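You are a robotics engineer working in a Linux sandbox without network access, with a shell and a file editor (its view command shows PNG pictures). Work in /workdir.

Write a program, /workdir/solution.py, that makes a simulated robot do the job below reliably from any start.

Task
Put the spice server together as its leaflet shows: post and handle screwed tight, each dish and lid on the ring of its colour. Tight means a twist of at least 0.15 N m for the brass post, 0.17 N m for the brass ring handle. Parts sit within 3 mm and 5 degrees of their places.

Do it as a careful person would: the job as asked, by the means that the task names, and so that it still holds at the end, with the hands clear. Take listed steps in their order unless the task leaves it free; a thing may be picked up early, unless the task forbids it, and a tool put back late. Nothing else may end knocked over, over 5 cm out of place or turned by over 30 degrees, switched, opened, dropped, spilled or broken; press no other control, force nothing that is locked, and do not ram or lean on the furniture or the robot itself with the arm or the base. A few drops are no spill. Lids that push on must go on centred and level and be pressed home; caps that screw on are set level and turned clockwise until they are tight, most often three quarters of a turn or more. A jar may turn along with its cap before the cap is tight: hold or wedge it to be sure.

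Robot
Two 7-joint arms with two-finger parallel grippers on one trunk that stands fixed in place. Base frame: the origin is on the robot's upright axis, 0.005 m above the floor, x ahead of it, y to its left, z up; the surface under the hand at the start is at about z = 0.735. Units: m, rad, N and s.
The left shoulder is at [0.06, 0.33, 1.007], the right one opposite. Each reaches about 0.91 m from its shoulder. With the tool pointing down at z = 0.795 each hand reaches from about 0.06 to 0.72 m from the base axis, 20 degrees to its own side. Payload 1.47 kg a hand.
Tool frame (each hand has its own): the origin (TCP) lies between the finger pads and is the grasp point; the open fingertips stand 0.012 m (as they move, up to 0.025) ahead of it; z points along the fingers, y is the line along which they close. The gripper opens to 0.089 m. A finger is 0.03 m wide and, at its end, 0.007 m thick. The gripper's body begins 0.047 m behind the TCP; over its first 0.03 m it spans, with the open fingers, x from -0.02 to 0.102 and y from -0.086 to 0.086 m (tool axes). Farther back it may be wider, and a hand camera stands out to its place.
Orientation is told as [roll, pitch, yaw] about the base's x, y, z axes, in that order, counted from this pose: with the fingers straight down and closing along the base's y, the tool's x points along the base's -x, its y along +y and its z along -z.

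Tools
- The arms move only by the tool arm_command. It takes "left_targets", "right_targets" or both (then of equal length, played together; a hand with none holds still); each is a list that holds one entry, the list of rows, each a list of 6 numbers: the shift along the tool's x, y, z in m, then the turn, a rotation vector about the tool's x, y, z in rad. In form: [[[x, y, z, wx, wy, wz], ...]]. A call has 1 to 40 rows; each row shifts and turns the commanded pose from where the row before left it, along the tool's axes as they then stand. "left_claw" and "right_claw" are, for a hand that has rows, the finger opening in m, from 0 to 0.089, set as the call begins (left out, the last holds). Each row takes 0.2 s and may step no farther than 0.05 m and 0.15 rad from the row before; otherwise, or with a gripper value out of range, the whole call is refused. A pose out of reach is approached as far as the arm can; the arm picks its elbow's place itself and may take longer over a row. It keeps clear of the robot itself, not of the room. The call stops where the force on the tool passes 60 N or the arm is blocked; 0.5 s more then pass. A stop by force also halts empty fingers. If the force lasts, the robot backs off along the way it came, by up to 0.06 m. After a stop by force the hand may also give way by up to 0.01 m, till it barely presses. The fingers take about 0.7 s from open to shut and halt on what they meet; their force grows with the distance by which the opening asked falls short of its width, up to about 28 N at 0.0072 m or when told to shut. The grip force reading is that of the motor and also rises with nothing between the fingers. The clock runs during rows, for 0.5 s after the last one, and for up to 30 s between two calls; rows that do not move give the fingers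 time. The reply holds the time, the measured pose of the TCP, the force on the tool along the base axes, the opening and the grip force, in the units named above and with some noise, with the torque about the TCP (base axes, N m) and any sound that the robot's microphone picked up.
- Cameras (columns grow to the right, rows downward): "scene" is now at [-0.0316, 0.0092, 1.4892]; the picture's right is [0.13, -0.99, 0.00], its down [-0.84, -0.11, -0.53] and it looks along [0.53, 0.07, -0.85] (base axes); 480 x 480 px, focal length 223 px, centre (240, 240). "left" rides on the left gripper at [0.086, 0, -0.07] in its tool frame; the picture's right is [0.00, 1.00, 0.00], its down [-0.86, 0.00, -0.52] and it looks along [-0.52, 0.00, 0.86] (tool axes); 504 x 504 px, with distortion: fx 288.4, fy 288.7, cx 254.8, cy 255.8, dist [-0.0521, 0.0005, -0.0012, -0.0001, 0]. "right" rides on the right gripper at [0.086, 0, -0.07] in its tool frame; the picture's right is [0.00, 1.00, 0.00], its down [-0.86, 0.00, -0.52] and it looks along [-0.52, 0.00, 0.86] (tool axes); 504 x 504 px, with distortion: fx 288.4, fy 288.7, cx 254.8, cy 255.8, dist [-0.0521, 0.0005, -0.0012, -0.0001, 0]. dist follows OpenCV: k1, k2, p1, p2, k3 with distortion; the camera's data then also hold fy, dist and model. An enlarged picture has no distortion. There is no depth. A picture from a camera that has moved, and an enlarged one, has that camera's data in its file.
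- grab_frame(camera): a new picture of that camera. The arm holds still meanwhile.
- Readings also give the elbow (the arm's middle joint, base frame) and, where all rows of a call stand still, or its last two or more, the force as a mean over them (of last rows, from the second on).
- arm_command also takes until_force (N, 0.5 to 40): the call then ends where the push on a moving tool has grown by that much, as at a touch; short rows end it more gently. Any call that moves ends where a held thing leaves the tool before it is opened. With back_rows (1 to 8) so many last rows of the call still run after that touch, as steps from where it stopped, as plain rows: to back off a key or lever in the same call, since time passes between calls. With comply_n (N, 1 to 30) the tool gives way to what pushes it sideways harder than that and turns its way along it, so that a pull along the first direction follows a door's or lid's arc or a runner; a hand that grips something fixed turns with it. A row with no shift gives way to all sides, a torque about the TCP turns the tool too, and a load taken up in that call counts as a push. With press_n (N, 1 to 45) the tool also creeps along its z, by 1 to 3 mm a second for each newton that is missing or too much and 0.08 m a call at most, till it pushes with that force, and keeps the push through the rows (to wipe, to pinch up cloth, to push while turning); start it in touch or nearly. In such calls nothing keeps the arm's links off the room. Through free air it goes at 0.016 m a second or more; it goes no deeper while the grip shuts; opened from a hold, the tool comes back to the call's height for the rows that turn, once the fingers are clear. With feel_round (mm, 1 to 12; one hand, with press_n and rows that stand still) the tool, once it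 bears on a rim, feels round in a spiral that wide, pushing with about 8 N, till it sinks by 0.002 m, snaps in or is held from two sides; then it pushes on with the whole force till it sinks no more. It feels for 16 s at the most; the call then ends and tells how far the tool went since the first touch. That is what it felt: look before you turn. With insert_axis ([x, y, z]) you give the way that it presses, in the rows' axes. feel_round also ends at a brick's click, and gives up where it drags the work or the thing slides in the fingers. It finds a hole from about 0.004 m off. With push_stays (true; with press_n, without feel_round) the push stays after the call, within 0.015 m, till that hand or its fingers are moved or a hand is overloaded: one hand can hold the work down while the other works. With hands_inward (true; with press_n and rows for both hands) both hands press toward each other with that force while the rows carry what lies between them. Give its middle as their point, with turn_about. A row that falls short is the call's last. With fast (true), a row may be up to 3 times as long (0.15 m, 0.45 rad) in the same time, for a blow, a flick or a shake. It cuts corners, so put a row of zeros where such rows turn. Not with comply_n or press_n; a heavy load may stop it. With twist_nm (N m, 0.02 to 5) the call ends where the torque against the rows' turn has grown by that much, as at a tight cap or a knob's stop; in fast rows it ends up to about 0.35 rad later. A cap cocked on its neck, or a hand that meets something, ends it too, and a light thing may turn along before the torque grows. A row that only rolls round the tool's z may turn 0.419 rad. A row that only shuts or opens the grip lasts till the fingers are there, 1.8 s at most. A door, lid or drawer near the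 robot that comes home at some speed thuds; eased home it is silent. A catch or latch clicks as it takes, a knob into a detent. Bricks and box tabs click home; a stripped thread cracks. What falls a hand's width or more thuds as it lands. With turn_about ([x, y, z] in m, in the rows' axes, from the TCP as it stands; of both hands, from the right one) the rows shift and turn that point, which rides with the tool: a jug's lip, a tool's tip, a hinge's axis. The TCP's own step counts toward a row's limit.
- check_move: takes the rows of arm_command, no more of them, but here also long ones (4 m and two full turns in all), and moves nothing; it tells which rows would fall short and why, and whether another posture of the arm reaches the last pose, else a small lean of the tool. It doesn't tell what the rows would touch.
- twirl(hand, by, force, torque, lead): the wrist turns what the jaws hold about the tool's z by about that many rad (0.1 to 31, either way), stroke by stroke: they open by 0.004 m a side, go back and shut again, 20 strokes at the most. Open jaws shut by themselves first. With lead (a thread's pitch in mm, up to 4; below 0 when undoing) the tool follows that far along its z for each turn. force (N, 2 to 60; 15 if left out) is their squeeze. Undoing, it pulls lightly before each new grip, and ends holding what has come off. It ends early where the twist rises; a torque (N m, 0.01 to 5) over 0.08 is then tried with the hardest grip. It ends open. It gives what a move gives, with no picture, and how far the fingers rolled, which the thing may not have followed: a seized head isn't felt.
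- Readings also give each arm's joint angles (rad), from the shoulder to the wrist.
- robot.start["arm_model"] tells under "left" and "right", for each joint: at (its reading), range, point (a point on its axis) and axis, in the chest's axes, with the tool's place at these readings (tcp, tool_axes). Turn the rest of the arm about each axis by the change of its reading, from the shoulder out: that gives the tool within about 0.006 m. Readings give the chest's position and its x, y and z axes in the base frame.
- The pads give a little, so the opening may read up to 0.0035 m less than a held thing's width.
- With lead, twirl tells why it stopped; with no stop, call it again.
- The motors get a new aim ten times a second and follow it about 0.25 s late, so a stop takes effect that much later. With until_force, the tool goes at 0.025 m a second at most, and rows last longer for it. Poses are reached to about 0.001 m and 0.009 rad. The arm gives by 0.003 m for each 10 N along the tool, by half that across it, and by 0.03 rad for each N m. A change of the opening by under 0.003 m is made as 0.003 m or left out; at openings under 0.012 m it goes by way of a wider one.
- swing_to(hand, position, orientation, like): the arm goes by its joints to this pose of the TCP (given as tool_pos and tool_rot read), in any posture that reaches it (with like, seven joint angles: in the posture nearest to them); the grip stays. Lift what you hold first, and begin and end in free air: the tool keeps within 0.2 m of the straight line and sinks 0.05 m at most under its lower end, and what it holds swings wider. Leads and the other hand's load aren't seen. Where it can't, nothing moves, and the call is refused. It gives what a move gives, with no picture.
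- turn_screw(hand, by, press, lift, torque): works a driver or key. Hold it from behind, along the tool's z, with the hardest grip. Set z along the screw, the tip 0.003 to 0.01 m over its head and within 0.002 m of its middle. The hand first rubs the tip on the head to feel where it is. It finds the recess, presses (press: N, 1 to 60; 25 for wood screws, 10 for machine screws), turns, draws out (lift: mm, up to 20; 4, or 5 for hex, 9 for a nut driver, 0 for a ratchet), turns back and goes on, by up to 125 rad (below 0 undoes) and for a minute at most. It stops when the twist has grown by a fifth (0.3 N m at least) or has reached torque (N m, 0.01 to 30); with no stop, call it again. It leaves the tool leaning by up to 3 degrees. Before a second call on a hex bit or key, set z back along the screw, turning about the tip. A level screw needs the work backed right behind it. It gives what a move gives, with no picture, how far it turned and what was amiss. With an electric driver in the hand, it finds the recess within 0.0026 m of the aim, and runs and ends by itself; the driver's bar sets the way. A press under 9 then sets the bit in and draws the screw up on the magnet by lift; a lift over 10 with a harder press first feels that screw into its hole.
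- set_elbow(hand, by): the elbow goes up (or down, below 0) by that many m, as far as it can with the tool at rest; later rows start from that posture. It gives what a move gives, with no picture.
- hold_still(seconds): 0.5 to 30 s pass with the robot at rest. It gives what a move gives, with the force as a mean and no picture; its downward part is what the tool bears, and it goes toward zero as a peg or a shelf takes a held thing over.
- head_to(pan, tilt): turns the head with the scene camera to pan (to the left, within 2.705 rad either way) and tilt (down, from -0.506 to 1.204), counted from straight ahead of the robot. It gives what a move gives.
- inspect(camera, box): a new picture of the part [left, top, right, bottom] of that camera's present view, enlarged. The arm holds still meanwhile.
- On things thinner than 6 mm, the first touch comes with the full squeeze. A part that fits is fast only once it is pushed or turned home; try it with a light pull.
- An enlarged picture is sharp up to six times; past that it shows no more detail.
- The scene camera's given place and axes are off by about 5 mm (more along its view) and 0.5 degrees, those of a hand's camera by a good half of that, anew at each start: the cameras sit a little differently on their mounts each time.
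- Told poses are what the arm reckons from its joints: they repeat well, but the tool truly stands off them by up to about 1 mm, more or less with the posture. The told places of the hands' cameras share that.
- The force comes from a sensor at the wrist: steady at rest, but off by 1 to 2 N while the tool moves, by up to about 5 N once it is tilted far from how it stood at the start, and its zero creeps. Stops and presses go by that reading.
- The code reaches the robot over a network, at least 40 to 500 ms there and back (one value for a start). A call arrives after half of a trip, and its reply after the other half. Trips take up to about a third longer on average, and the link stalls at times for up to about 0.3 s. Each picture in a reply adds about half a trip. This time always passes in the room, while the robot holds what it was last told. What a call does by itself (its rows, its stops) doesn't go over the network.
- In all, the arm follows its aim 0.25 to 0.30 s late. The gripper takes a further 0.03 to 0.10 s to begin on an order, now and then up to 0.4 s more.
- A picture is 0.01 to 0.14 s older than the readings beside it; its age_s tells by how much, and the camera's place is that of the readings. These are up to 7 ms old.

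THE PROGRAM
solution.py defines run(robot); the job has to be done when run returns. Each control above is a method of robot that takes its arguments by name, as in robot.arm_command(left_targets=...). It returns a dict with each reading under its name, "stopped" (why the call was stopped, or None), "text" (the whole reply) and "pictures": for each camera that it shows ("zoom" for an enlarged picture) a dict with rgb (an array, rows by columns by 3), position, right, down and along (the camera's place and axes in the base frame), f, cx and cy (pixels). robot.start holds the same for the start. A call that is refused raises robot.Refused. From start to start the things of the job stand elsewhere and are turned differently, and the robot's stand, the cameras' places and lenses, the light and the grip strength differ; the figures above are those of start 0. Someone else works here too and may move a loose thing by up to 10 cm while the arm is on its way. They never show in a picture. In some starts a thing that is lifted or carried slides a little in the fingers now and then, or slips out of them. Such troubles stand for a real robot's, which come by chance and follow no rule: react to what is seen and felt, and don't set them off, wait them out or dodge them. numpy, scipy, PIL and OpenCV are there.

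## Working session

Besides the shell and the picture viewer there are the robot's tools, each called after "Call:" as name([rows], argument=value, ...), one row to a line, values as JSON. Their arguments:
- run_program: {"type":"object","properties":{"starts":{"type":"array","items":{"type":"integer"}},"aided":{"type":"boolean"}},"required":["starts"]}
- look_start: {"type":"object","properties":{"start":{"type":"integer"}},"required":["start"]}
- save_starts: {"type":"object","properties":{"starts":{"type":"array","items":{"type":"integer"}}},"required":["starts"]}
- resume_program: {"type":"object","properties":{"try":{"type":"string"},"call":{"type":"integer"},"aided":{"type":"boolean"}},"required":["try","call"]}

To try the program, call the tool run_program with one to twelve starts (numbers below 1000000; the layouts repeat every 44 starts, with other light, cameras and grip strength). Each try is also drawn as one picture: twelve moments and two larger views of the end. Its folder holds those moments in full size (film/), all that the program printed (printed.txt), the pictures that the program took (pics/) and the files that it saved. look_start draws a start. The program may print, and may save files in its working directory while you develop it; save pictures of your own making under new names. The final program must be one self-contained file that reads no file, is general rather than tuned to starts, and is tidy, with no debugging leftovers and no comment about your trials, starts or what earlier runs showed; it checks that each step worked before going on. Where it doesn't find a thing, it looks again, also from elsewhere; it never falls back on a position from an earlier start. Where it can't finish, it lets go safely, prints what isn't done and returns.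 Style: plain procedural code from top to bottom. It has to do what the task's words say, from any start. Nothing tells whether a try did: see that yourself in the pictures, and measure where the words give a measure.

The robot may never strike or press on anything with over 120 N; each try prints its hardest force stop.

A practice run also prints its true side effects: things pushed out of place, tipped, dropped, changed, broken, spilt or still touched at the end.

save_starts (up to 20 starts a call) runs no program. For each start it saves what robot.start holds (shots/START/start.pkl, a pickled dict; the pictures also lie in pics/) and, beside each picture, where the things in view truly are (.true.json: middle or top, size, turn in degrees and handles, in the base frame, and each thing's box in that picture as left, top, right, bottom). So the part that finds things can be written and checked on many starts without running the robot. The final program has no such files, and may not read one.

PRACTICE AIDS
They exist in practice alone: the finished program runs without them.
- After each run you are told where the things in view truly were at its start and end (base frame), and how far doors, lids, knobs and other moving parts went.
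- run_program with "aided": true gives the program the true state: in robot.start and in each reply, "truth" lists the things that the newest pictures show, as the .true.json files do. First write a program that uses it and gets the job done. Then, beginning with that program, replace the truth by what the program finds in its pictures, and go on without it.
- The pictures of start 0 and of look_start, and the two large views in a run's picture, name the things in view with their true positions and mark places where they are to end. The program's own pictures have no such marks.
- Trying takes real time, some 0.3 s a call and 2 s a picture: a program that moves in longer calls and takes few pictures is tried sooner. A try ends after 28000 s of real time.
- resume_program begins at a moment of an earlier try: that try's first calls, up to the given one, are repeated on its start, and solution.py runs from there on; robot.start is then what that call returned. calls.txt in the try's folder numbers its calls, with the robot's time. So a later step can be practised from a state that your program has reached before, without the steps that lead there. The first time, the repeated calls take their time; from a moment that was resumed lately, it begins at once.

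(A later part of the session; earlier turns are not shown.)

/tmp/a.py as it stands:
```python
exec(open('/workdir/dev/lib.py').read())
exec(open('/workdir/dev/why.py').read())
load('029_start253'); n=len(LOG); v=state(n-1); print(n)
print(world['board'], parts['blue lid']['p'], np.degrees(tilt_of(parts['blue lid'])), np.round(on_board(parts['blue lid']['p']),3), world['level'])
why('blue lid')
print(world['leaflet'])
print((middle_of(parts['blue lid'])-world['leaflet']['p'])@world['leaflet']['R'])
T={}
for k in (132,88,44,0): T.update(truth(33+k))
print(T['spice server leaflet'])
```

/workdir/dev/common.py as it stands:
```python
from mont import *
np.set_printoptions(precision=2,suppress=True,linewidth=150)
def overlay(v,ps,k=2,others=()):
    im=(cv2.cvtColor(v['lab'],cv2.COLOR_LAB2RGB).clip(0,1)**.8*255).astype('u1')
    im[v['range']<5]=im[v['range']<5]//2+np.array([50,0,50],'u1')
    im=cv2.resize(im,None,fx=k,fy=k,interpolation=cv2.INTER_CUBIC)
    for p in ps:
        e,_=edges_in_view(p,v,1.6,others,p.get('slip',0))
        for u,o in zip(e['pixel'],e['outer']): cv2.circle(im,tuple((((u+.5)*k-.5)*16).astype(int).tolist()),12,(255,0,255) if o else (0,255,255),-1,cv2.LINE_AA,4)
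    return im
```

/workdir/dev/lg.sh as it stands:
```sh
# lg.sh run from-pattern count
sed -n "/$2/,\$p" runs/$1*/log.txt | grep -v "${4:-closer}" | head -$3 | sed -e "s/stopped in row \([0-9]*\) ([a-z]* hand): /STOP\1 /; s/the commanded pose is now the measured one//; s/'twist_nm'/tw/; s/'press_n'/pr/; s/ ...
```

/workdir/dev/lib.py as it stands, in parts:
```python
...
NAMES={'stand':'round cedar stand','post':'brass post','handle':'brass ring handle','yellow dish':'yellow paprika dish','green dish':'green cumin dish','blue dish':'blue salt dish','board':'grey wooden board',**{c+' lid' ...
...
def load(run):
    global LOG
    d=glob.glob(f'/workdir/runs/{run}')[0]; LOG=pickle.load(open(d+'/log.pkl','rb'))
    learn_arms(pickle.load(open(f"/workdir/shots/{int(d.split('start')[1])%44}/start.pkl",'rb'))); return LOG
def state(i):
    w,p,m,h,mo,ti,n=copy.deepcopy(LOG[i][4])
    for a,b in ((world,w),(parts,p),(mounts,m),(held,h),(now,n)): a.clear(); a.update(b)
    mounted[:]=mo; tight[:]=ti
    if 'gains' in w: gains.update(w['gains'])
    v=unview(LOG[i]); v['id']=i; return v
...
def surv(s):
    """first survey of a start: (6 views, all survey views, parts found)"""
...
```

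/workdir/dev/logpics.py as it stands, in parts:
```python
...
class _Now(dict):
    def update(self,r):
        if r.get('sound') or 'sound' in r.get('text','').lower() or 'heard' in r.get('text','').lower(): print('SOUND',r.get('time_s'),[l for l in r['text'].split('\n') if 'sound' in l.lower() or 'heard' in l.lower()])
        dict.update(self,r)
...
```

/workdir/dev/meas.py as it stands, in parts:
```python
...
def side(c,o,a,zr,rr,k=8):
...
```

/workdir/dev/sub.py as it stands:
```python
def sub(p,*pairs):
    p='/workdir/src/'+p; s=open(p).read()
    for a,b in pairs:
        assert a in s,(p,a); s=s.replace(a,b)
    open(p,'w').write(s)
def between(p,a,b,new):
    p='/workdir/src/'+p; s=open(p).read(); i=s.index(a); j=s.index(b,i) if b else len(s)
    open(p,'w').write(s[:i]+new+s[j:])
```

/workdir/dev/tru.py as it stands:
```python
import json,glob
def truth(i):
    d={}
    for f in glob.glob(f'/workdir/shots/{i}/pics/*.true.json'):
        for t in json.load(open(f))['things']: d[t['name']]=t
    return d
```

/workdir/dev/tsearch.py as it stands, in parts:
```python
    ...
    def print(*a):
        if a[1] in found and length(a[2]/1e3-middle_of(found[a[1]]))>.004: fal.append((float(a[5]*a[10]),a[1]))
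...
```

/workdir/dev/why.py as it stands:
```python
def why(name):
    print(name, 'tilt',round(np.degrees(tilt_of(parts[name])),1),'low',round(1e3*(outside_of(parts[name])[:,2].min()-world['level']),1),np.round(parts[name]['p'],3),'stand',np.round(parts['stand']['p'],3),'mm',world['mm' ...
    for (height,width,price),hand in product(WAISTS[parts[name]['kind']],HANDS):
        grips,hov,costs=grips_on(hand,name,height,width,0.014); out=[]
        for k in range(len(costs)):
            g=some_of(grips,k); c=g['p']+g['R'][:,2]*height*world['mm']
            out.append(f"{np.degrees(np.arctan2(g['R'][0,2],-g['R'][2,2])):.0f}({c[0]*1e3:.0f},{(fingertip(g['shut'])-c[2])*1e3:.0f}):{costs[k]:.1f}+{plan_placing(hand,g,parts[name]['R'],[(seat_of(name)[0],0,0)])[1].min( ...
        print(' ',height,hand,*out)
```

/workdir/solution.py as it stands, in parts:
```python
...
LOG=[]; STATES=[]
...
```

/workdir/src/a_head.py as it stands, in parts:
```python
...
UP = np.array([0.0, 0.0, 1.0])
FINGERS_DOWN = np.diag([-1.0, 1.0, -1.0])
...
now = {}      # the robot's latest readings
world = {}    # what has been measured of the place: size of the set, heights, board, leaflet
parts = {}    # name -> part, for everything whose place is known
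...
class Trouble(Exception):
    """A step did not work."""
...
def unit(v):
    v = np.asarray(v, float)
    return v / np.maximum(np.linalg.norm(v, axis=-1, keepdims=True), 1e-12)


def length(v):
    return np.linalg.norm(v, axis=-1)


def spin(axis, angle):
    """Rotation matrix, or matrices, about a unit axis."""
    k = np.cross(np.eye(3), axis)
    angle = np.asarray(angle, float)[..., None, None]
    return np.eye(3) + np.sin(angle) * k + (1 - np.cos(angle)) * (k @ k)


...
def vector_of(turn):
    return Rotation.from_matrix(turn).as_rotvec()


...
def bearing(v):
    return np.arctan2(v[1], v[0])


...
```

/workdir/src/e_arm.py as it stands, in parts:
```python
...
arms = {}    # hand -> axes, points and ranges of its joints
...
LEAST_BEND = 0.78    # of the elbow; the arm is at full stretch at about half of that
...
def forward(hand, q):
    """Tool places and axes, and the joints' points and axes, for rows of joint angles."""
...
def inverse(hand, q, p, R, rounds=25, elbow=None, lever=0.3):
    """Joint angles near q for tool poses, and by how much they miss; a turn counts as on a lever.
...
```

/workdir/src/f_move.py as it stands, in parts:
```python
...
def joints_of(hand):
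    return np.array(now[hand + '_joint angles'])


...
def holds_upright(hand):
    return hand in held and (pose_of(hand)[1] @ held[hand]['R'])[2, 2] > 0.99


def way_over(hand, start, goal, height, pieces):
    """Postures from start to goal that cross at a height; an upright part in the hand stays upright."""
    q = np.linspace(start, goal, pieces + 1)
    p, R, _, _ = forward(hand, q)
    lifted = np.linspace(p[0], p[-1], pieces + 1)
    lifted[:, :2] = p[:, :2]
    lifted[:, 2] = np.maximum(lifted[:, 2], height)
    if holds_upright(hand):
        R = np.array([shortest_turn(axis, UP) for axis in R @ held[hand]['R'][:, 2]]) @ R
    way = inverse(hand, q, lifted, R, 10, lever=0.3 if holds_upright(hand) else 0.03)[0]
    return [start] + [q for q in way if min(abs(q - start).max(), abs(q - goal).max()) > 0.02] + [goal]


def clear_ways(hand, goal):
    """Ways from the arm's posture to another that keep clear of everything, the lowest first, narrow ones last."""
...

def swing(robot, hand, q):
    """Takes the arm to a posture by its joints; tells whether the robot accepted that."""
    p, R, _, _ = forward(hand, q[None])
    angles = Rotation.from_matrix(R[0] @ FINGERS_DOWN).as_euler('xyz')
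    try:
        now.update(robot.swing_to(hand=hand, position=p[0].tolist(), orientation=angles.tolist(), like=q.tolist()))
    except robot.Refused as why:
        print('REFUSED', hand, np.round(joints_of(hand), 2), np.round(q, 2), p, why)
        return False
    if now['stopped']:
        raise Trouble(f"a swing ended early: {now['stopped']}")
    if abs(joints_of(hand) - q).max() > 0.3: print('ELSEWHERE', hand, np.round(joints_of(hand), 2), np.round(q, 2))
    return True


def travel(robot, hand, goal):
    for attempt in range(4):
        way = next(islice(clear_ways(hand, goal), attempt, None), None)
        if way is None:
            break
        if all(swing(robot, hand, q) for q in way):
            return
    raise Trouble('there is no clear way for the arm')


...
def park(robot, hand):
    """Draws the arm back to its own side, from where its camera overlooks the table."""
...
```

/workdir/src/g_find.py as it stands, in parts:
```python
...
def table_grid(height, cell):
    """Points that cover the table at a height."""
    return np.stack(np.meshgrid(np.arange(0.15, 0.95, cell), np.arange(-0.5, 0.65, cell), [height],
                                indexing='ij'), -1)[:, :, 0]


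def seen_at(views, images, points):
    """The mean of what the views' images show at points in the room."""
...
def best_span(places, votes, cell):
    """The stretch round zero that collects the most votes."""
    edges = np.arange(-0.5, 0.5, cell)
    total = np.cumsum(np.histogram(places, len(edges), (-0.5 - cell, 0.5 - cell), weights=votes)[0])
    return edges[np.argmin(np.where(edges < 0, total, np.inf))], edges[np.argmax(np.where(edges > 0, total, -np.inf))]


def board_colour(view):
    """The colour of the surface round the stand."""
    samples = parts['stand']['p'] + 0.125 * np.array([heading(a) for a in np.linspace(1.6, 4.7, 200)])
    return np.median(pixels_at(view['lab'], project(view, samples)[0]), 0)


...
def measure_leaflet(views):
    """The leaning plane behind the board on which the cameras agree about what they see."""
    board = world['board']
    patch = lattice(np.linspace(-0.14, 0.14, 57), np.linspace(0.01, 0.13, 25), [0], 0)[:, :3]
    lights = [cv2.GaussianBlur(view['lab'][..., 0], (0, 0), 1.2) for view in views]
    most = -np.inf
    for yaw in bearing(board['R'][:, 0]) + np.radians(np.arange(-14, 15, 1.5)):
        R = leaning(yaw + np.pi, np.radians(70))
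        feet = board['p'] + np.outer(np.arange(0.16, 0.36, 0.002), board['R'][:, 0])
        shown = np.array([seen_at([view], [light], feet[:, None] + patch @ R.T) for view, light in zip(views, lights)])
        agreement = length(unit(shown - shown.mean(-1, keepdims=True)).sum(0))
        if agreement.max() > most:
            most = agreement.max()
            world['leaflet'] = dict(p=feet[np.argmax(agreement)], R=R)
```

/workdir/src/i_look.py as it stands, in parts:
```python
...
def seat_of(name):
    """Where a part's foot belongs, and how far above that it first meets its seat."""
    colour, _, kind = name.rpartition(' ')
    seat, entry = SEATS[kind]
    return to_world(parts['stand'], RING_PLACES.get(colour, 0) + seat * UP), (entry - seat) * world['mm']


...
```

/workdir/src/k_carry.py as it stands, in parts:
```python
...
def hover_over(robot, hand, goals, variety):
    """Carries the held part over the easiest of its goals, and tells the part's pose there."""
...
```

```bash
cd /workdir && grep -E "^survey|closer blue lid" runs/029_start253/log.txt | tr -s ' ' | cut -c1-90 | tail -5; sed -i "s/n=len(LOG);/n=max(i for i,e in enumerate(LOG) if 'blue lid' in e[4][1])+1;/" /tmp/a.py; python3 /tmp/a.py | cut -c1-300 | head -30
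```

```text
survey 1552.2 ss:0.00 bl:0.49 pp:[-0. 0.2 0. ]0.0 hh:[-0.1 -0. -0.1]0.2 yd:[-0.9 0.1 -0. ]
 closer blue lid [ 678. -195. 774.] 0 0.41 0.43 0.67 0.73 0.71 6.0 True 329
 closer blue lid [ 678. -195. 774.] 0 0.43 0.43 0.67 0.74 0.71 6.0 True 329
 closer blue lid [ 678. -195. 774.] 0 0.43 0.43 0.67 0.74 0.71 6.0 True 329
survey 1597.7 ss:0.00 bl:0.43 pp:[-0. 0.2 0. ]0.0 hh:[-0.1 -0. -0.1]0.2 yd:[-0.9 0.1 -0. ]
326
{'p': array([0.58, 0.18, 0.76]), 'R': array([[ 0.97,  0.22,  0.  ],
       [-0.22,  0.97,  0.  ],
       [ 0.  ,  0.  ,  1.  ]]), 'half': array([0.17, 0.19])} [ 0.68 -0.19  0.75] 0.0734014385098934 [ 0.02 -0.35 -0.53  0.14] 0.75922547218601
blue lid tilt 0.1 low -12.2 [ 0.68 -0.19  0.75] stand [0.63 0.12 0.76] mm 0.0009917842879293081
  48.2 left
  48.2 right
{'p': array([0.71, 0.14, 0.76]), 'R': array([[-0.45,  0.3 , -0.84],
       [-0.89, -0.16,  0.43],
       [ 0.  ,  0.94,  0.34]])}
[ 0.32  0.06 -0.11]Traceback (most recent call last):
  File "/tmp/a.py", line 10, in <module>
    print(T['spice server leaflet'])
          ~^^^^^^^^^^^^^^^^^^^^^^^^
KeyError: 'spice server leaflet'
```

```bash
cd /workdir && cat > dev/tboard.py <<'EOF'
exec(open('/workdir/dev/lib.py').read())
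def true_board(s):
    T={}
    for k in (132,88,44,0): T.update(truth(s%44+k))
    t=T[NAMES['board']]; R=spin(UP,np.radians(t['yaw']+90))
    return dict(p=np.array([*t['centre'][:2],0]),R=R,half=np.array(t['size'][1::-1])/2),T.get('spice server leaflet'),np.array(T[NAMES['stand']]['centre'][:2])
def berr(b,tb,shift):
    o=(b['p'][:2]-shift-tb['p'][:2])@tb['R'][:2,:2]
    return np.round(np.append(1e3*np.array([o[0]+b['half'][0]-tb['half'][0],-o[0]+b['half'][0]-tb['half'][0],o[1]+b['half'][1]-tb['half'][1],-o[1]+b['half'][1]-tb['half'][1]]),np.degrees(bearing(b['R'][:,0])-bearing(tb['R'][:,0])))).astype(int)
if __name__=='__main__':
  for d in sorted(glob.glob(f'/workdir/runs/{sys.argv[1]}*/log.pkl')):
    run=d.split('/')[-2]; s=int(run.split('start')[1]); load(run); tb,tl,ts=true_board(s)
    shift=LOG[12][4][1]['stand']['p'][:2]-ts
    E=np.array([berr(e[4][0]['board'],tb,shift) for e in LOG if 'board' in e[4][0]])
    l=LOG[12][4][0]['leaflet']
    print(s,'first',E[0],E[9],'min',E[30:].min(0),'max',E[30:].max(0),'leaf',round((l['p'][:2]-shift-tb['p'][:2])@tb['R'][:2,0]-tb['half'][0],3),round(np.degrees(bearing(-l['R'][:,2])-bearing(tb['R'][:,0]))))
EOF
python3 dev/tboard.py '02[59]' | tr -s ' '
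```

```text
225 first [ 4 0 3 -21 -1] [ 1 3 0 -22 0] min [ -1 2 0 -22 -1] max [1 3 2 3 0] leaf 0.094 -1
227 first [ 0 1 -8 -2 0] [ 0 1 -3 -5 0] min [-3 1 -4 -2 0] max [ 0 2 -2 0 0] leaf 0.118 5
232 first [ -3 3 1 -44 0] [ -5 3 -2 -45 0] min [-52 2 -5 -65 0] max [ -4 3 -1 -19 0] leaf 0.112 3
234 first [-43 2 -2 3 0] [-45 2 -2 1 0] min [-46 0 -6 -1 0] max [-43 2 -4 -1 0] leaf 0.124 -6
238 first [-2 3 0 0 0] [ 1 0 3 -3 0] min [ 0 0 -1 -1 0] max [2 2 1 1 0] leaf 0.121 -4
240 first [ 2 -1 -5 5 0] [-1 2 -1 1 0] min [-2 1 -2 0 0] max [1 3 0 2 0] leaf 0.1 3
245 first [-1 1 -4 0 0] [-2 2 -3 -1 0] min [-2 1 -5 -2 0] max [-1 2 -3 -1 0] leaf 0.093 -5
249 first [ -5 1 -8 -25 0] [ -5 1 -6 -29 0] min [ -5 1 -6 -27 0] max [ -5 3 -4 -22 0] leaf 0.136 7
229 first [-7 1 -1 -3 0] [-2 0 -2 0 0] min [-2 -2 -2 -5 0] max [0 0 0 0 0] leaf 0.069 -7
231 first [ 1 0 -5 0 -1] [-1 0 -4 -1 0] min [-1 0 -4 -1 -1] max [-1 0 -2 0 0] leaf 0.118 4
235 first [ 2 -2 -3 2 0] [-1 1 -4 -1 0] min [-2 -1 -4 -1 0] max [ 1 1 -3 2 0] leaf 0.126 1
245 first [-2 0 -5 -1 0] [-3 1 -4 -2 0] min [-3 0 -7 -2 0] max [ 0 1 -1 3 0] leaf 0.093 -7
247 first [-1 1 -1 -1 0] [-2 2 -1 -1 0] min [-2 0 -3 -1 0] max [ 0 2 -1 -1 0] leaf 0.118 2
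250 first [-1 2 2 -6 0] [ 1 0 -1 -3 0] min [-1 0 -1 -3 0] max [ 1 2 1 -2 0] leaf 0.112 2
253 first [-86 0 -7 -87 1] [-90 2 -5 -87 0] min [-91 -1 -5 -95 0] max [-36 2 -3 -85 1] leaf -0.06 -14
256 first [-4 0 -3 -6 0] [-4 0 -6 -3 0] min [-4 -1 -6 -4 0] max [-1 0 -3 -2 0] leaf 0.139 13
257 first [ 1 2 -3 -5 -1] [ 0 1 -3 -5 -1] min [-1 0 -3 -5 -1] max [ 3 2 -1 -3 -1] leaf 0.107 4
260 first [ -3 -1 -2 -74 -1] [ -5 1 -2 -72 -1] min [-100 0 -3 -140 -1] max [-3 2 2 -3 -1] leaf -0.023 2
263 first [-8 4 -3 -4 0] [-6 4 0 -3 0] min [-6 2 -1 -8 0] max [-4 4 1 -3 0] leaf 0.085 -4
```

```bash
cd /workdir && cat > /tmp/a.py <<'EOF'
__name__='x'
exec(open('/workdir/dev/tboard.py').read())
A=[];L=[]
for s in range(44):
    tb,tl,ts=true_board(s); o=(ts-tb['p'][:2])@tb['R'][:2,:2]
    A.append([*tb['half'],tb['half'][0]/tb['half'][1],*o,np.degrees(bearing(tb['R'][:,0]))])
    if tl: L.append([*(np.array(tl['centre'][:2])-tb['p'][:2])@tb['R'][:2,:2],tl['yaw']+90-A[-1][-1]])
print(np.percentile(A,[0,10,50,90,100],axis=0).round(3).tolist()); print(np.percentile(L,[0,10,50,90,100],axis=0).round(3).tolist())
ims=[]
for s in (253,260,232):
    vs,al,f=surv(s); w=[state(i) for i in range(3)]; state(12)
    g=table_grid(world['level'],.003)[::-1,::-1][30:,50:-60]
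    ims.append(np.hstack([cv2.cvtColor(seen_at([v],[v['lab']],g).astype(np.float32),cv2.COLOR_LAB2BGR) for v in w]))
cv2.imwrite('/tmp/m.png',np.vstack(ims)*255)
EOF
python3 /tmp/a.py
```

```text
[[0.157, 0.232, 0.588, 0.027, -0.052, -16.0], [0.16, 0.235, 0.618, 0.043, -0.031, -10.4], [0.168, 0.251, 0.675, 0.055, -0.0, -1.0], [0.18, 0.267, 0.738, 0.085, 0.02, 11.7], [0.184, 0.271, 0.778, 0.1, 0.055, 14.0]]
[[0.314, 0.003, -7.0], [0.316, 0.005, -1.7], [0.347, 0.03, 1.0], [0.373, 0.059, 7.0], [0.377, 0.068, 9.0]][ WARN:0@2.820] global loadsave.cpp:1063 imwrite_ Unsupported depth image for selected encoder is fallbacked to CV_8U.
```

View /tmp/m.png

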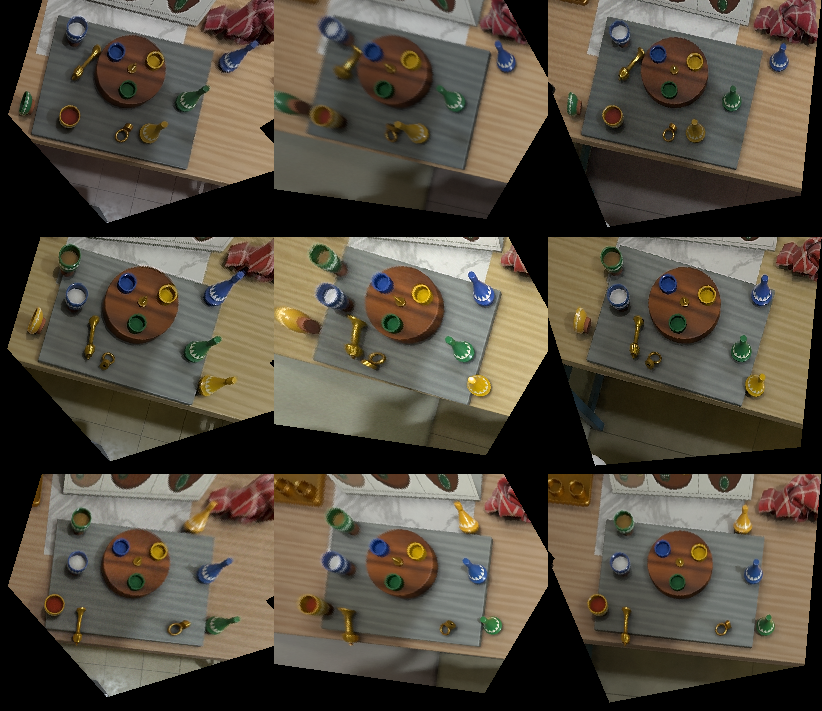

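```bash
cd /workdir && cp src/g_find.py /tmp/g_old.py && cat > /tmp/e.py <<'EOF'
exec(open('dev/sub.py').read())
between('g_find.py','def best_span(','def board_colour(','')
between('g_find.py','def measure_board(','def measure_leaflet(','''def first_line(distances, sharpness):
    """How far off the nearest straight line of sharp change runs, and how clearly."""
    bins = np.arange(0.03, 0.42, 0.002)
    total, count = (np.histogram(distances, bins, weights=weights)[0] for weights in (sharpness, None))
    profile = ndimage.gaussian_filter1d(total / (count + 20), 0.7)
    profile -= ndimage.median_filter(profile, 15)
    k = np.argmax((profile == ndimage.maximum_filter1d(profile, 5)) & (profile > 0.5 * profile.max()))
    return bins[k] + 0.001, profile[k]


def measure_board(views):
    """The board's rectangle, from the nearest straight edge on each side of the stand."""
    centre, changes = parts['stand']['p'], []
    for view in views:
        lab = cv2.GaussianBlur(view['lab'], (0, 0), 1.2)
        change = length(np.hypot(*np.gradient(lab, axis=(0, 1))) * [1, 2, 2]) / (lab[..., 0] + 10)
        changes.append(np.tanh(change / 0.09) ** 2)
    grid = table_grid(world['level'], 0.002).reshape(-1, 3)
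    grid = grid[(length(grid - centre) > 0.125) & (length(grid - centre) < 0.46)]
    sharpness = seen_at(views, changes, grid)
    most = -np.inf
    for R in spin(UP, np.radians(np.arange(-25, 25, 0.5))):
        x, y, _ = ((grid - centre) @ R).T
        across, along = abs(y) < 0.21, abs(x + 0.06) < 0.13
        (far, near, left, right), clear = zip(*(first_line(side[band], sharpness[band]) for side, band in
                                                ((x, across), (-x, across), (y, along), (-y, along))))
        if sum(clear) > most:
            most = sum(clear)
            world['board'] = dict(p=centre + R @ [(far - near) / 2, (left - right) / 2, 0], R=R,
                                  half=np.array([far + near, left + right]) / 2)


''')
EOF
python3 /tmp/e.py; cat > /tmp/a.py <<'EOF'
__name__='x'
exec(open('/workdir/dev/tboard.py').read())
for s in SURV:
    vs,al,f=surv(s); w=[state(i) for i in range(3)]; state(12); tb,tl,ts=true_board(s); shift=parts['stand']['p'][:2]-ts; o=[]
    for v in (w,vs):
        measure_board(v); o.append(berr(world['board'],tb,shift))
    measure_leaflet(w); l=world['leaflet']
    print(s,*o,'leaf',round((l['p'][:2]-shift-tb['p'][:2])@tb['R'][:2,0]-tb['half'][0],3),round(np.degrees(bearing(-l['R'][:,2])-bearing(tb['R'][:,0]))), tl and (round((np.array(tl['centre'][:2])-tb['p'][:2])@tb['R'][:2,0]-tb['half'][0]-.05,3), round(tl['yaw']+90-np.degrees(bearing(tb['R'][:,0])))))
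EOF
python3 /tmp/a.py | tr -s ' ' | sed 's/np.float64//'
```

```text
220 [-3 1 -1 1 0] [-3 1 -1 -1 0] leaf 0.079 2 ((0.11), 1)
222 [-3 1 1 0 1] [-3 1 1 0 0] leaf 0.078 0 ((0.111), -1)
223 [-5 5 0 -1 0] [-3 5 0 -3 0] leaf 0.042 5 None
225 [-2 2 3 3 0] [-2 2 -1 1 0] leaf 0.095 1 ((0.129), 1)
227 [-3 2 -2 2 0] [-1 0 -3 1 0] leaf 0.118 6 ((0.153), 9)
229 [-2 0 -1 1 0] [-2 0 -1 -1 0] leaf 0.069 -7 ((0.106), -7)
231 [-3 2 -1 2 1] [-1 2 0 -1 0] leaf 0.119 4 None
232 [-4 2 -1 0 0] [-4 2 -1 0 0] leaf 0.113 4 None
234 [-2 3 1 2 0] [-2 3 -1 2 0] leaf 0.123 -5 None
235 [ -4 2 -3 -170 0] [-1 1 -3 0 1] leaf 0.128 0 None
238 [-4 1 0 0 0] [-2 5 -1 -1 1] leaf 0.121 -3 None
240 [-2 3 0 0 0] [-2 3 -2 0 0] leaf 0.101 1 None
245 [-1 3 0 2 0] [-3 1 -2 2 0] leaf 0.093 -7 None
247 [-2 0 -1 1 0] [-2 0 -1 1 0] leaf 0.119 2 ((0.15), 1)
249 [-4 2 -6 1 0] [-4 2 -5 -2 0] leaf 0.136 5 ((0.166), 6)
250 [-4 1 0 -2 0] [-3 0 1 -3 0] leaf 0.11 2 None
253 [-4 2 -1 1 1] [-4 0 -3 -1 0] leaf -0.024 1 None
256 [-4 0 -2 -1 0] [-4 0 -2 -1 0] leaf 0.137 13 None
257 [-4 3 -1 -1 -1] [-4 1 -1 -3 -1] leaf 0.107 4 None
260 [-1 1 -2 2 -1] [-1 1 -2 2 -1] leaf 0.129 -14 None
263 [-6 6 2 1 0] [-6 6 1 0 0] leaf 0.084 -2 None
```

```bash
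cd /workdir && cat > /tmp/e.py <<'EOF'
exec(open('dev/sub.py').read())
sub('g_find.py',
("total / (count + 20), 0.7)","total / (count + 100), 0.7)"),
("half=np.array([far + near, left + right]) / 2)","half=np.array([far + near, left + right]) / 2 + 0.0005)"),
("    lights = [cv2.GaussianBlur(view['lab'][..., 0], (0, 0), 1.2) for view in views]\n",
 "    lights = [np.subtract(*(cv2.GaussianBlur(view['lab'][..., 0], (0, 0), s) for s in (1.2, 6))) for view in views]\n"),
("np.outer(np.arange(0.16, 0.36, 0.002), board['R'][:, 0])","np.outer(board['half'][0] + np.arange(0.03, 0.2, 0.002), board['R'][:, 0])"))
EOF
python3 /tmp/e.py; python3 /tmp/a.py | tr -s ' ' | sed 's/np.float64//'
```

```text
220 [-2 1 -1 2 0] [-2 1 -1 0 0] leaf 0.08 2 ((0.11), 1)
222 [-3 2 1 1 0] [-3 2 1 1 0] leaf 0.079 -2 ((0.111), -1)
223 [-5 6 1 -1 0] [-3 6 1 -3 0] leaf 0.043 4 None
225 [-2 3 3 2 1] [-2 3 -1 2 0] leaf 0.098 -1 ((0.129), 1)
227 [-2 2 -2 3 0] [-1 1 -2 1 0] leaf 0.121 8 ((0.153), 9)
229 [-1 0 0 1 0] [-1 0 0 -1 0] leaf 0.069 -7 ((0.106), -7)
231 [-3 3 0 2 1] [-1 3 0 0 0] leaf 0.119 4 None
232 [-3 2 -1 1 0] [-3 2 -1 1 0] leaf 0.117 6 None
234 [-1 3 2 2 0] [-1 3 0 2 0] leaf 0.127 -5 None
235 [-2 1 -2 2 0] [-2 1 -2 2 0] leaf 0.132 0 None
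238 [-4 2 0 1 0] [-2 6 0 -1 1] leaf 0.122 -3 None
240 [-2 4 0 1 0] [-2 4 -2 1 0] leaf 0.106 -1 None
245 [0 3 0 3 0] [ 0 1 -1 2 0] leaf 0.098 -8 None
247 [-1 0 0 1 0] [-1 0 0 1 0] leaf 0.119 1 ((0.15), 1)
249 [-3 2 -5 1 0] [-3 2 -5 -1 0] leaf 0.139 5 ((0.166), 6)
250 [-3 1 1 -2 0] [-3 1 1 -2 0] leaf 0.115 2 None
253 [-3 2 -1 2 1] [-3 0 -2 -1 0] leaf 0.085 1 None
256 [-3 0 -1 -1 0] [-3 0 -1 -1 0] leaf 0.139 11 None
257 [-3 3 -1 0 -1] [-3 1 -1 -2 -1] leaf 0.111 1 None
260 [ 0 1 -2 3 -1] [ 0 1 -2 3 -1] leaf 0.1 11 None
263 [-5 6 2 2 0] [-5 6 2 0 0] leaf 0.093 -2 None
```

```bash
cd /workdir && for r in 263 257; do echo == $r; grep -v closer runs/029_start$r/log.txt | grep -B12 -A7 -m1 "no clear way" | tr -s ' ' | cut -c1-190; done
```

```text
== 263
 refit yellow lid 0.69 0.83 0.88 1.45 [ 0. -0. 0.] 0.2 177
 seated [1. 0. 1.] 0.1
survey 927.1 ss:0.00 bl:0.62 gl:0.65 pp:[ 0.1 0.1 -0. ]0.0 hh:[0.1 0.1 0.2]0.7 yd:[-0.6 0. -0. ]0.0 gd:[-0.2 -0.3 -0.3]0.1 bd:[-0.4 0.1 -0.3]0.2 yl:[ 0.3 -0.1 -0.8]0.5
green lid 927.1
 plan green lid right 0.26 -26.0 (18, 32)
 refit green lid 0.69 0.78 0.89 1.0 [ 0.3 -1. -0.2] 0.5 187
 refit green lid 0.69 0.78 0.89 1.0 [ 0. -0. -0.] 0.0 187
 refit green lid 0.77 0.85 0.88 1.0 [-0.4 0.3 -0.3] 0.7 188
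 refit green lid 0.74 0.82 0.89 2.0 [ 0.3 -0.1 0.1] 0.5 188
 down False [ 0.5 0.6 -0.5] False [ 0.6 -0.4 0.2] 33.6
 refit green lid 0.78 0.86 0.88 0.73 [0.1 1.7 0. ] 0.4 189
REFUSED right [ 0.62 0.86 -0.12 0.8 -0.36 1.57 -1.36] [ 0.49 0.81 0. 0.88 -0. 1.77 -0.01] [[ 0.58223576 -0.05218287 0.94517853]] it found no way there; nothing moved
Looking again: there is no clear way for the arm.
survey 982.6 ss:0.00 bl:0.62 pp:[ 0.1 0.1 -0. ]0.0 hh:[0.1 0.1 0.2]0.7 yd:[-0.6 0. -0. ]0.0 gd:[-0.9 0.5 0.6]0.1 bd:[-0.1 0.2 -0.6]0.3 yl:[ 0.3 0.1 -0.8]0.4
green lid 982.6
 refit stand 0.76 0.75 0.96 1.25 [ 0. -0.6 -0. ] 0.0 201
 refit green dish 0.83 0.9 0.89 2.41 [-0.1 -0.3 -0. ] 0.0 201
 refit green lid 0.79 0.78 0.87 2.03 [0.1 0.4 0.3] 0.6 201
 line up [ 0.5 0.6 50.2] 0.7
 refit stand 0.77 0.75 0.96 1.2 [ 0.2 0. -0. ] 0.0 204
== 257
 refit green lid 0.7 0.82 0.86 1.55 [ 0.2 -0.3 -0.1] 0.3 198
 seated [ 0.6 -1.7 0.8] 0.3
survey 1024.4 ss:0.00 bl:0.59 pp:[0.1 0. 0. ]0.0 hh:[ 0. -0.1 0. ]0.2 yd:[-0.8 0.8 -0. ]0.0 gd:[-0.9 0.2 -0. ]0.0 bd:[-0.5 -0. -0.6]0.1 yl:[-1.1 0.9 -0.1]0.3 gl:[-0.9 -0.3 0. ]0.3
blue lid 1024.4
 plan blue lid right 1.56 -52.0 (17, 31)
 refit blue lid 0.73 0.81 0.85 1.0 [ 0.7 -1.1 -0.7] 0.1 208
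 refit blue lid 0.72 0.8 0.85 1.0 [0. 0. 0.] 0.0 208
 refit blue lid 0.61 0.76 0.8 1.0 [ 0.2 -0.1 0.3] 0.5 209
 refit blue lid 0.67 0.79 0.82 2.0 [-0.2 0.1 -0.1] 0.3 209
 down False [-1. -0.3 -0.4] False [-0.5 0.1 -0.4] 21.5
 refit blue lid 0.78 0.79 0.83 0.76 [-0.7 -0.4 -0. ] 0.2 210
REFUSED right [ 0.71 1.04 -0.4 0.71 -0.55 1.25 -1.63] [ 0.7 1.07 -0.28 0.67 -0.31 1.74 -0.99] [[ 0.64761597 -0.08627406 0.90794353]] it found no way there; nothing moved
Looking again: there is no clear way for the arm.
Looking again: there is no clear way for the arm.
Looking again: there is no clear way for the arm.
Looking again: there is no clear way for the arm.
Looking again: there is no clear way for the arm.
Looking again: there is no clear way for the arm.
Looking again: there is no clear way for the arm.
Looking again: there is no clear way for the arm.
```

```bash
cd /workdir && grep -v closer runs/029_start263/log.txt | tail -32 | grep -v refit | tr -s ' ' | cut -c1-170 | head -12;  grep -h REFUSED runs/02[4-9]*/log.txt | tr -s ' ' | sed 's/it found no way there; nothing moved//' | sort -u | cut -c9-150 | head -50; grep -h ELSEW runs/02[4-9]*/log.txt
```

```text
 line up [ 0.5 0.6 50.2] 0.7
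 line up [ 0.4 -0.3 -1.5] 0.2
 lowered [-0.5 -0.1 0.2] False
 seated [ 0.2 -0.3 0.4] 0.2
survey 1038.5 ss:0.00 bl:0.62 pp:[ 0.1 0.1 -0. ]0.0 hh:[0.1 0.1 0.2]0.7 yd:[-0.6 0. -0. ]0.0 gd:[-0.5 -0.5 -0. ]0.0 bd:[-0.2 -0.1 -0.3]0.2 yl:[ 0. -0.3 -0.8]0.4 gl:[-0.3 
blue lid 1038.5
 plan blue lid left 0.77 -39.0 (18, 32)
 down False [-0.2 -0.6 0.4] False [ 0.2 1.6 -0.2] 36.4
Looking again: there is no clear way for the arm.
REFUSED left [ 0.58 0.79 -0.29 0.82 -0.39 1.76 -1.26] [-0.03 0.46 -0.13 1.2 0.37 2.07 0.51] [[0.52234465 0.30639932 1.0572503 ]] it found no way there; nothing moved
Looking again: there is no clear way for the arm.
Looking again: there is no clear way for the arm.
left [ 0.01 -0.21 -0.01 2.67 0.24 0.83 0.77] [-0.02 0.62 0. 1.78 1.14 1.66 -2.46] [[0.52517935 0.10842259 0.90510792]] 
left [ 0.04 0.89 0.03 1.08 0.28 1.5 -2.43] [0.08 0.84 0. 1.26 1.14 1.32 1.11] [[0.70099572 0.07652934 0.91311548]] 
left [ 0.16 -0.24 0.01 2.68 0.07 0.8 0.44] [-0.07 0.71 0. 1.58 1.05 1.8 -2.42] [[0.54179829 0.14040411 0.91996231]] 
left [ 0.21 0.11 0.04 2.48 0.6 0.13 -0.81] [ 0.11 0.19 -0.01 2.14 1. 0.73 0.18] [[0.58884266 0.18524827 0.905096 ]] 
left [ 0.23 0.22 0.01 2.1 -0.02 1.05 -0.06] [ 0.62 0.39 -0.5 2.3 2.09 1.25 -2.6 ] [[0.57361694 0.08828128 0.88685843]] 
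left [ 0.41 1.15 -0.44 0.16 -0.19 2.2 -1.18] [ 0.08 0.79 -0.24 0.67 0.17 2.39 0. ] [[0.53497453 0.32435646 1.05908483]] 
left [ 0.58 -0.17 0.06 2.71 1.61 0.3 -2.05] [ 0.16 0.06 -0. 2.25 1.64 0.84 0.9 ] [[0.57518019 0.11128981 0.97628441]] 
left [ 0.58 0.79 -0.29 0.82 -0.39 1.76 -1.26] [-0.03 0.46 -0.13 1.2 0.37 2.07 0.51] [[0.52234465 0.30639932 1.0572503 ]] 
left [ 0.68 0.98 -0.42 0.56 -0.32 1.42 -1.85] [ 0.4 0.89 -0.36 0.67 -0.09 2.17 -0.69] [[0.58712964 0.26700246 1.01084013]] 
left [ 0.8 0.8 -0.16 0.65 -0.31 1.8 -1.37] [ 0.49 0.79 -0.02 0.67 0. 2.14 -0.03] [[0.53664999 0.08404271 1.0387269 ]] 
left [ 0.82 0.14 0.02 2.38 -0.95 0.88 -0.85] [ 0.84 0.61 -0. 1.53 -1.02 1.6 2.17] [[0.57065313 0.07543139 0.9536605 ]] 
left [-0.22 -0.88 0.02 2.4 0.31 1.45 2.09] [ 0.77 0.48 -0. 1.81 -0.65 1.27 -0.78] [[0.5009953 0.08161091 0.85191043]] 
left [-0.28 0.61 0.01 1.21 0.58 1.68 1.01] [ 0.23 1.15 -0.27 0.33 0.02 2.27 -0.43] [[0.60163713 0.27550095 0.95155205]] 
left [-0.28 0.62 0.02 1.15 0.58 1.73 1.04] [-0.05 1.19 -0.05 0.17 0.26 2.41 0.33] [[0.58872439 0.30923104 0.97725507]] 
left [-0.32 0.84 0.05 1.27 0.54 0.95 -2.23] [-0.01 0.8 0. 1.27 0.75 1.21 1.22] [[0.71260061 0.1966489 0.86756481]] 
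left [0.09 0.05 0.04 2.45 0.84 0.51 1.25] [ 0.02 0.36 0. 2.03 1.85 1.03 -2.39] [[0.6653756 0.15081342 0.95923483]] 
right [ 0.49 0.56 0.06 1.73 0.84 0.96 -2. ] [0.42 0.75 0. 1.31 1.07 0.9 1.45] [[0.67669918 0.08492286 0.93229828]] 
right [ 0.62 0.86 -0.12 0.8 -0.36 1.57 -1.36] [ 0.49 0.81 0. 0.88 -0. 1.77 -0.01] [[ 0.58223576 -0.05218287 0.94517853]] 
right [ 0.67 0.9 0.1 0.83 0.36 1.52 -1.88] [0.34 0.79 0. 1.35 1.46 1.39 1.03] [[0.6092501 0.10360132 0.96705918]] 
right [ 0.71 1.04 -0.4 0.71 -0.55 1.25 -1.63] [ 0.7 1.07 -0.28 0.67 -0.31 1.74 -0.99] [[ 0.64761597 -0.08627406 0.90794353]] 
right [ 0.79 -0.11 0.07 2.76 -1.52 0.84 2.29] [-0.3 -0.92 -0. 2.4 0.46 1.55 1.82] [[ 0.31567814 -0.29673823 1.12423444]] 
right [ 0.9 0.77 0.08 1.3 0.26 1.23 -2.08] [0.38 0.83 0. 1.26 1.1 1.52 1.02] [[0.54314421 0.09825855 0.92564033]] 
right [0.37 0.93 0.11 0.42 0.05 2.05 0.32] [0.44 0.99 0.06 0.41 0.16 1.58 1.54] [[0.67565859 0.02872087 1.03280637]] 
right [0.37 1.11 0.11 0.65 0.02 1.86 0.28] [0.26 1.39 0.51 0.17 0.04 1.83 1.29] [[ 0.64361414 -0.01866339 0.87214646]] 
ELSEWHERE left [-0.59 -1.13 -0.4   2.88  1.16  1.44  1.3 ] [-0.11 -1.42 -0.66  2.94  0.84  1.    1.55]
```

```bash
cd /workdir && cat > /tmp/e.py <<'EOF'
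exec(open('dev/sub.py').read())
sub('f_move.py',
("""    way = inverse(hand, q, lifted, R, 10, lever=0.3 if holds_upright(hand) else 0.03)[0]
""","""    for _ in range(10):
        way = inverse(hand, q, lifted, R, 10, lever=0.3 if holds_upright(hand) else 0.03)[0]
        stretched = way[:, 3] < np.minimum(q[:, 3], LEAST_BEND + 0.1) - 0.01
        if not stretched.any():
            break
        lifted[stretched, :2] -= 0.015 * unit((lifted[stretched] - arms[hand]['point'][0])[:, :2])
"""))
between('f_move.py','def swing(','def travel(','''def glide(robot, hand, goal):
    """Leads the tool by rows along the path of a swing; tells whether the arm's joints would follow."""
    q = joints_of(hand)
    p, R, _, _ = forward(hand, np.linspace(q, goal, 41))
    for place, axes in zip(p, R):
        q, miss = inverse(hand, q, place, axes, 3)
    shifts, turns = (np.diff(p, axis=0)[:, None] @ R[:-1])[:, 0], vector_of(np.swapaxes(R[:-1], 1, 2) @ R[1:])
    print('GLIDE', miss, abs(q - goal).max(), length(shifts).max(), length(turns).max())
    if miss > 0.001 or abs(q - goal).max() > 0.45 or length(shifts).max() > 0.05 or length(turns).max() > 0.149:
        return False
    command(robot, hand, np.hstack([shifts, turns]))
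    print('GLIDED', np.round(joints_of(hand) - q, 2))
    return True


def swing(robot, hand, q):
    """Takes the arm to a posture by its joints, or else by rows; tells whether either was possible."""
    p, R, _, _ = forward(hand, q[None])
    angles = Rotation.from_matrix(R[0] @ FINGERS_DOWN).as_euler('xyz')
    try:
        now.update(robot.swing_to(hand=hand, position=p[0].tolist(), orientation=angles.tolist(), like=q.tolist()))
    except robot.Refused:
        print('REFUSED', hand, np.round(joints_of(hand), 2), np.round(q, 2))
        if not glide(robot, hand, q):
            return False
    if now['stopped']:
        raise Trouble(f"a swing ended early: {now['stopped']}")
    if abs(joints_of(hand) - q).max() > 0.3: print('ELSEWHERE', hand, np.round(joints_of(hand), 2), np.round(q, 2))
    return True


''')
EOF
python3 /tmp/e.py; cat > /tmp/a.py <<'EOF'
exec(open('/workdir/dev/lib.py').read())
import subprocess
load('029_start263'); state(30)
def command(*a,**k): pass
_p=print
def print(*a):
    if a[0]=='GLIDE': _p(np.round([a[1][0],*a[2:]],3),end=' ')
for l in sorted(set(subprocess.getoutput("grep -h REFUSED /workdir/runs/02[4-9]*/log.txt").split('\n'))):
    h=l.split()[1]; a,b=[np.array(x.split(),float) for x in re.findall(r'\[([^\[\]]*)\]',l)[:2]]
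    if b[3]<.6: continue
    now[h+'_joint angles']=a; glide(None,h,b)
print=_p; print()
class R_: start=pickle.load(open('/workdir/shots/43/start.pkl','rb'))
def travel(r,h,q):
    t=time.time(); w=next(clear_ways(h,q),None); print(h,np.round(joints_of(h),2),np.round(q,2),w and len(w),round(time.time()-t,1))
for run in ('029_start263','029_start257'):
    load(run); i=min(i for i,e in enumerate(LOG) if 'blue lid' in [g['name'] for g in e[4][3].values()]); state(i); h=list(held)[0]
    hover_over(R_,h,[(seat_of('blue lid')[0],0,0)],0); park(None,h)
EOF
python3 /tmp/a.py
```

```text
[0.   0.21 0.01 0.09] [0.   0.15 0.01 0.1 ] [0.   0.17 0.01 0.09] [0.   0.02 0.   0.04] [0.   0.83 0.01 0.07] [0.   0.2  0.   0.04] [0.   0.4  0.01 0.06] [0.   0.2  0.01 0.08] [0.   0.18 0.01 0.04] [0.   0.25 0.   0.04] [0.   0.32 0.01 0.09] [0.   0.31 0.01 0.11] [0.   0.25 0.01 0.08] [0.   0.16 0.01 0.08] [0.   0.26 0.01 0.09] [0.   0.18 0.   0.04] [0.   0.03 0.01 0.1 ] [0.   0.08 0.   0.02] [0.   0.79 0.02 0.08] [0.   0.21 0.01 0.1 ] 
left [ 0.44  0.86  0.05  1.31 -0.48  0.37 -2.55] [-0.01  0.72  0.    1.26  0.71  1.26  1.3 ] 6 1.5
left [ 0.44  0.86  0.05  1.31 -0.48  0.37 -2.55] [-0.19 -0.89 -0.    2.4   0.3   1.45  2.1 ] 6 1.0
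right [ 0.7   0.96 -0.47  1.32 -0.79  0.33 -1.64] [0.15 0.91 0.5  1.25 0.64 0.54 1.72] 6 1.2
right [ 0.7   0.96 -0.47  1.32 -0.79  0.33 -1.64] [-0.3  -0.92 -0.    2.4   0.46  1.55  1.82] 5 0.8
```

```bash
cd /workdir && sed -i "s/i=min(i for/i=max(i for/" /tmp/a.py && python3 /tmp/a.py | tail -4; sh dev/lg.sh 029_start260 'survey' 120 'closer\|refit\|turn -\|turned\|line up' | cut -c1-150 | head -58
```

```text
left [ 0.44  0.86  0.05  1.31 -0.48  0.37 -2.55] [-0.01  0.72  0.    1.26  0.71  1.26  1.3 ] 6 1.4
left [ 0.44  0.86  0.05  1.31 -0.48  0.37 -2.55] [-0.19 -0.89 -0.    2.4   0.3   1.45  2.1 ] 6 1.0
right [ 0.7   0.96 -0.47  1.32 -0.79  0.33 -1.64] [0.15 0.91 0.5  1.25 0.64 0.54 1.72] 6 1.2
right [ 0.7   0.96 -0.47  1.32 -0.79  0.33 -1.64] [-0.3  -0.92 -0.    2.4   0.46  1.55  1.82] 5 0.8
survey 63.6 ss:0.00 bd:0.62 bl:0.66 gd:0.69 gl:0.76 yd:0.78 yl:0.75 hh:0.92 pp:0.85
post 63.6
 plan post left 1.53 -65.0 (27, 41)
 down False [ 0.3 -0.5 0. ] False [0. 0. 0.4] 2.0
 lowered [-0.3 0.2 4.2] True
 seated [0.1 0. 4.5] 0.0
 pin right -1.7814407844101063 0.019836206780865957 [ 0.02 0.72 -0.7 ] [-0.5 -0.87 0. ]
 pinned [ 0.5 0. -0.7] [-3.9, -2.6, 16.5] None
 strokes left 4.9 0.0
 turn 4.71 {tw: 0.08} None [-0.04 0.01 -0.01] [1. 1.6 0.4] 0.0268 [642. 90.5 882.8] -1.829 [-2.9 -4.3 16.3]
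 turn 4.71 {tw: 0.08} None [0.08 0.03 0.01] [4.6 4. 0.4] 0.0264 [640.4 94.3 882.6] -1.817 [-2.3 -3.3 15.7]
 turn 4.72 {tw: 0.08} None [-0.19 -0.2 0.01] [2.1 4.4 0.5] 0.0272 [639.4 93.5 880.3] -1.819 [-3.4 -4. 16.2]
 turn 4.72 {tw: 0.08} None [ 0.16 -0.07 0. ] [5.6 6.5 0.9] 0.0272 [641. 95.9 880.3] -1.829 [-4.4 -5.6 17. ]
Looking again: the post is not between the fingers.
survey 282.7 ss:0.00 bd:0.55 bl:0.66 gd:0.54 gl:0.72 yd:0.70 yl:0.73 hh:0.87 pp:[-0.2 0.2 1.7]0.1
post 282.7
 pin right -1.834869953257613 0.019836206781061357 [-0.17 0.7 -0.7 ] [-0.26 -0.97 0. ]
 pinned [ 0.1 -1.5 -0.8] [-4.0, -2.9, 17.0] None
 strokes left 4.9 0.0
 turn 4.71 {tw: 0.08} None [0.01 0.03 0.02] [0.5 0.2 0.3] 0.0272 [603.9 119.2 883.3] -1.876 [-0.7 -4.3 16. ]
 turn 4.71 {tw: 0.08} STOP15 the torque grew by the amount asked; [-0.01 -0.06 -0.06] [1.7 1.6 0.2] 0.0272 [605. 119.8 883.2] 0.855 [-1. -4.1 16.5]
 turn 0.7 {tw: 0.22} STOP16 the torque grew by the amount asked; [-0.03 -0.04 -0.01] [1.4 0.7 0.1] 0.0272 [605. 120.7 883.2] 2.068 [-2.3 -4. 16.4]
 turn 0.03 {} None [0.02 0.03 0.44] [1.7 0.3 0.2] 0.0272 [605.1 120.9 883.2] 2.061 [-2.6 -4.3 17.4]
 turn 0.7 {tw: 0.22} STOP3 the torque grew by the amount asked; [0.04 0.05 0.03] [1.8 0.6 0.2] 0.0272 [603.9 119.9 882.8] 2.066 [-2.5 -2.8 14.7]
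 turn 0.03 {} None [0.02 0.07 0.52] [2.9 0. 0.2] 0.0272 [604.3 120.1 882.8] 2.056 [-3.5 -4.7 18. ]
 screwed [ 0.1 -0.5 0.1] 7.5 0
survey 383.9 ss:0.00 bd:0.53 bl:0.64 gd:0.55 gl:0.72 yd:0.69 hh:0.85 yl:0.72 pp:[ 0.1 -0.5 0.1]0.3
handle 383.9
 plan handle right 4.49 -78.0 (40, 54)
 down True [ 0.7 0.9 -2.6] False [-0.3 -0.7 1. ] -0.7
REFUSED right [ 0.67 0.9 0.1 0.83 0.36 1.52 -1.88] [0.34 0.79 0. 1.35 1.46 1.39 1.03] [[0.6092501 0.10360132 0.96705918]] it found no way there; nothi
 lowered [ 0.6 -0.2 4.9] True
 seated [ 0.1 -0.1 4.8] 0.4
 pin right -2.0960805342821276 0.02201486488013804 [-0.14 0.59 -0.8 ] [-0.26 -0.97 0. ]
 pinned [-0.1 -0.1 -1.3] [-4.9, -3.0, 16.8] None
 strokes left 4.9 0.0
 turn 4.33 {tw: 0.08} None [-0.02 0.04 0.02] [-2.3 0.1 0.4] 0.04 [605.3 124. 934.3] -1.979 [-2. -0.6 15.5]
 turn 4.71 {tw: 0.08} None [ 0.16 -0.23 0.02] [1. 1.6 0.5] 0.0064 [604.8 124.5 932.6] -1.974 [-2.5 -4.4 15.1]
 turn 4.71 {tw: 0.08} None [0.01 0.02 0.05] [2.9 3.5 0.4] 0.04 [605.1 125.2 932.4] -1.976 [-0.9 -3.6 14.6]
 turn 4.71 {tw: 0.08} None [ 0.17 -0.12 0.04] [1.5 3.6 0.5] 0.0064 [606.2 125.4 931.2] -1.974 [-1.8 -4.4 15.9]
 turn 4.71 {tw: 0.08} None [0.13 0.08 0.04] [1.8 4.6 0.3] 0.04 [603.7 126.8 930.6] -1.977 [-1.7 -4.7 16.2]
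 turn 4.71 {tw: 0.08} None [ 0.39 -0.1 0.03] [3.4 6.6 0.6] 0.0064 [607.3 129.3 930.9] -1.97 [-2.1 -3.7 15.9]
 turn 4.72 {tw: 0.08} STOP3 the torque grew by the amount asked; [-0.03 -0.06 0.02] [ 0.4 -1. 0.3] 0.0064 [602.8 123. 931.1] 2.248 [-0.6 0.3 15.1]
 turn 0.7 {tw: 0.25} None [-0.03 -0.06 0.06] [-2.7 0.3 0.3] 0.0064 [604.2 124. 930.1] 1.571 [ 0. 0.2 15.4]
 turn 0.03 {} None [ 0. -0.09 0.08] [-3.8 -0.6 0.6] 0.0064 [604.3 124.1 930.1] 1.545 [ 0.5 0.2 14.8]
 turn 3.7 {tw: 0.08} STOP10 the torque grew by the amount asked; [-0.23 0.03 0.04] [ 0. 2.5 -1.5] 0.0064 [607.3 131.6 930.3] 0.429 [-1.1 -2.4 15.4]
 turn 0.7 {tw: 0.25} None [-0.06 -0.02 0.1 ] [-2.5 4.4 3.5] 0.0064 [604.1 126.5 929.8] 1.274 [-1.4 -2.3 15.4]
 turn 0.03 {} None [-0.09 -0.01 0.11] [-2.4 4.5 3.4] 0.0064 [604.3 126.6 929.8] 1.25 [-1.7 -2.2 15.5]
 turn 3.4 {tw: 0.08} STOP3 the torque grew by the amount asked; [-0.13 -0.08 0. ] [2. 0.7 0.3] 0.0064 [605.5 125.3 928.3] 1.019 [-1.9 -2.2 15.8]
 turn 0.7 {tw: 0.25} None [0.36 0.2 0.05] [ 1.6 10.6 7.4] 0.0064 [612.3 130.9 934.2] 1.857 [-4.6 -7.5 17.9]
 turn 0.03 {} None [0.25 0.26 0.06] [ 1.4 10.3 7.8] 0.0064 [612.5 130.5 934.3] 1.831 [-4.5 -7.5 17.4]
 turn 4.02 {tw: 0.08} STOP5 the torque grew by the amount asked; [-0.03 -0.07 -0.05] [ 2.4 -0.1 0.5] 0.0064 [595.6 115.5 926. ] 1.388 [-1. -2. 15.6]
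 turn 0.7 {tw: 0.25} None [0.13 0.07 0.13] [0.8 6. 1.2] 0.0064 [607.6 128.9 930. ] 0.7 [-2.3 -3.6 16.8]
 turn 0.03 {} None [ 0.22 -0.15 0.14] [1.4 6. 0.8] 0.0064 [607.4 129. 930.2] 0.677 [-1.8 -3.6 16.2]
 turn 4.38 {tw: 0.08} STOP4 the torque grew by the amount asked; [-0.07 -0.08 0.04] [-0.2 0. 0.6] 0.0064 [605.8 127.8 931.1] 1.836 [-1.4 -0.7 15.4]
 turn 0.7 {tw: 0.25} None [-0.14 -0.04 0.09] [-0.5 3.8 0.3] 0.0064 [606.2 126.6 928.5] 1.168 [-1.8 -1.5 16.1]
 turn 0.03 {} None [-0.04 -0.03 0.09] [-0.3 4. 0.4] 0.0064 [606.1 126.7 928.6] 1.143 [-1.3 -1.5 15.8]
 turn 3.29 {tw: 0.08} STOP6 the torque grew by the amount asked; [-0.23 -0.03 0.08] [ 0.8 2.1 -1.3] 0.0064 [606.5 130.9 930.8] 0.461 [-1.5 -2.4 15.6]
```

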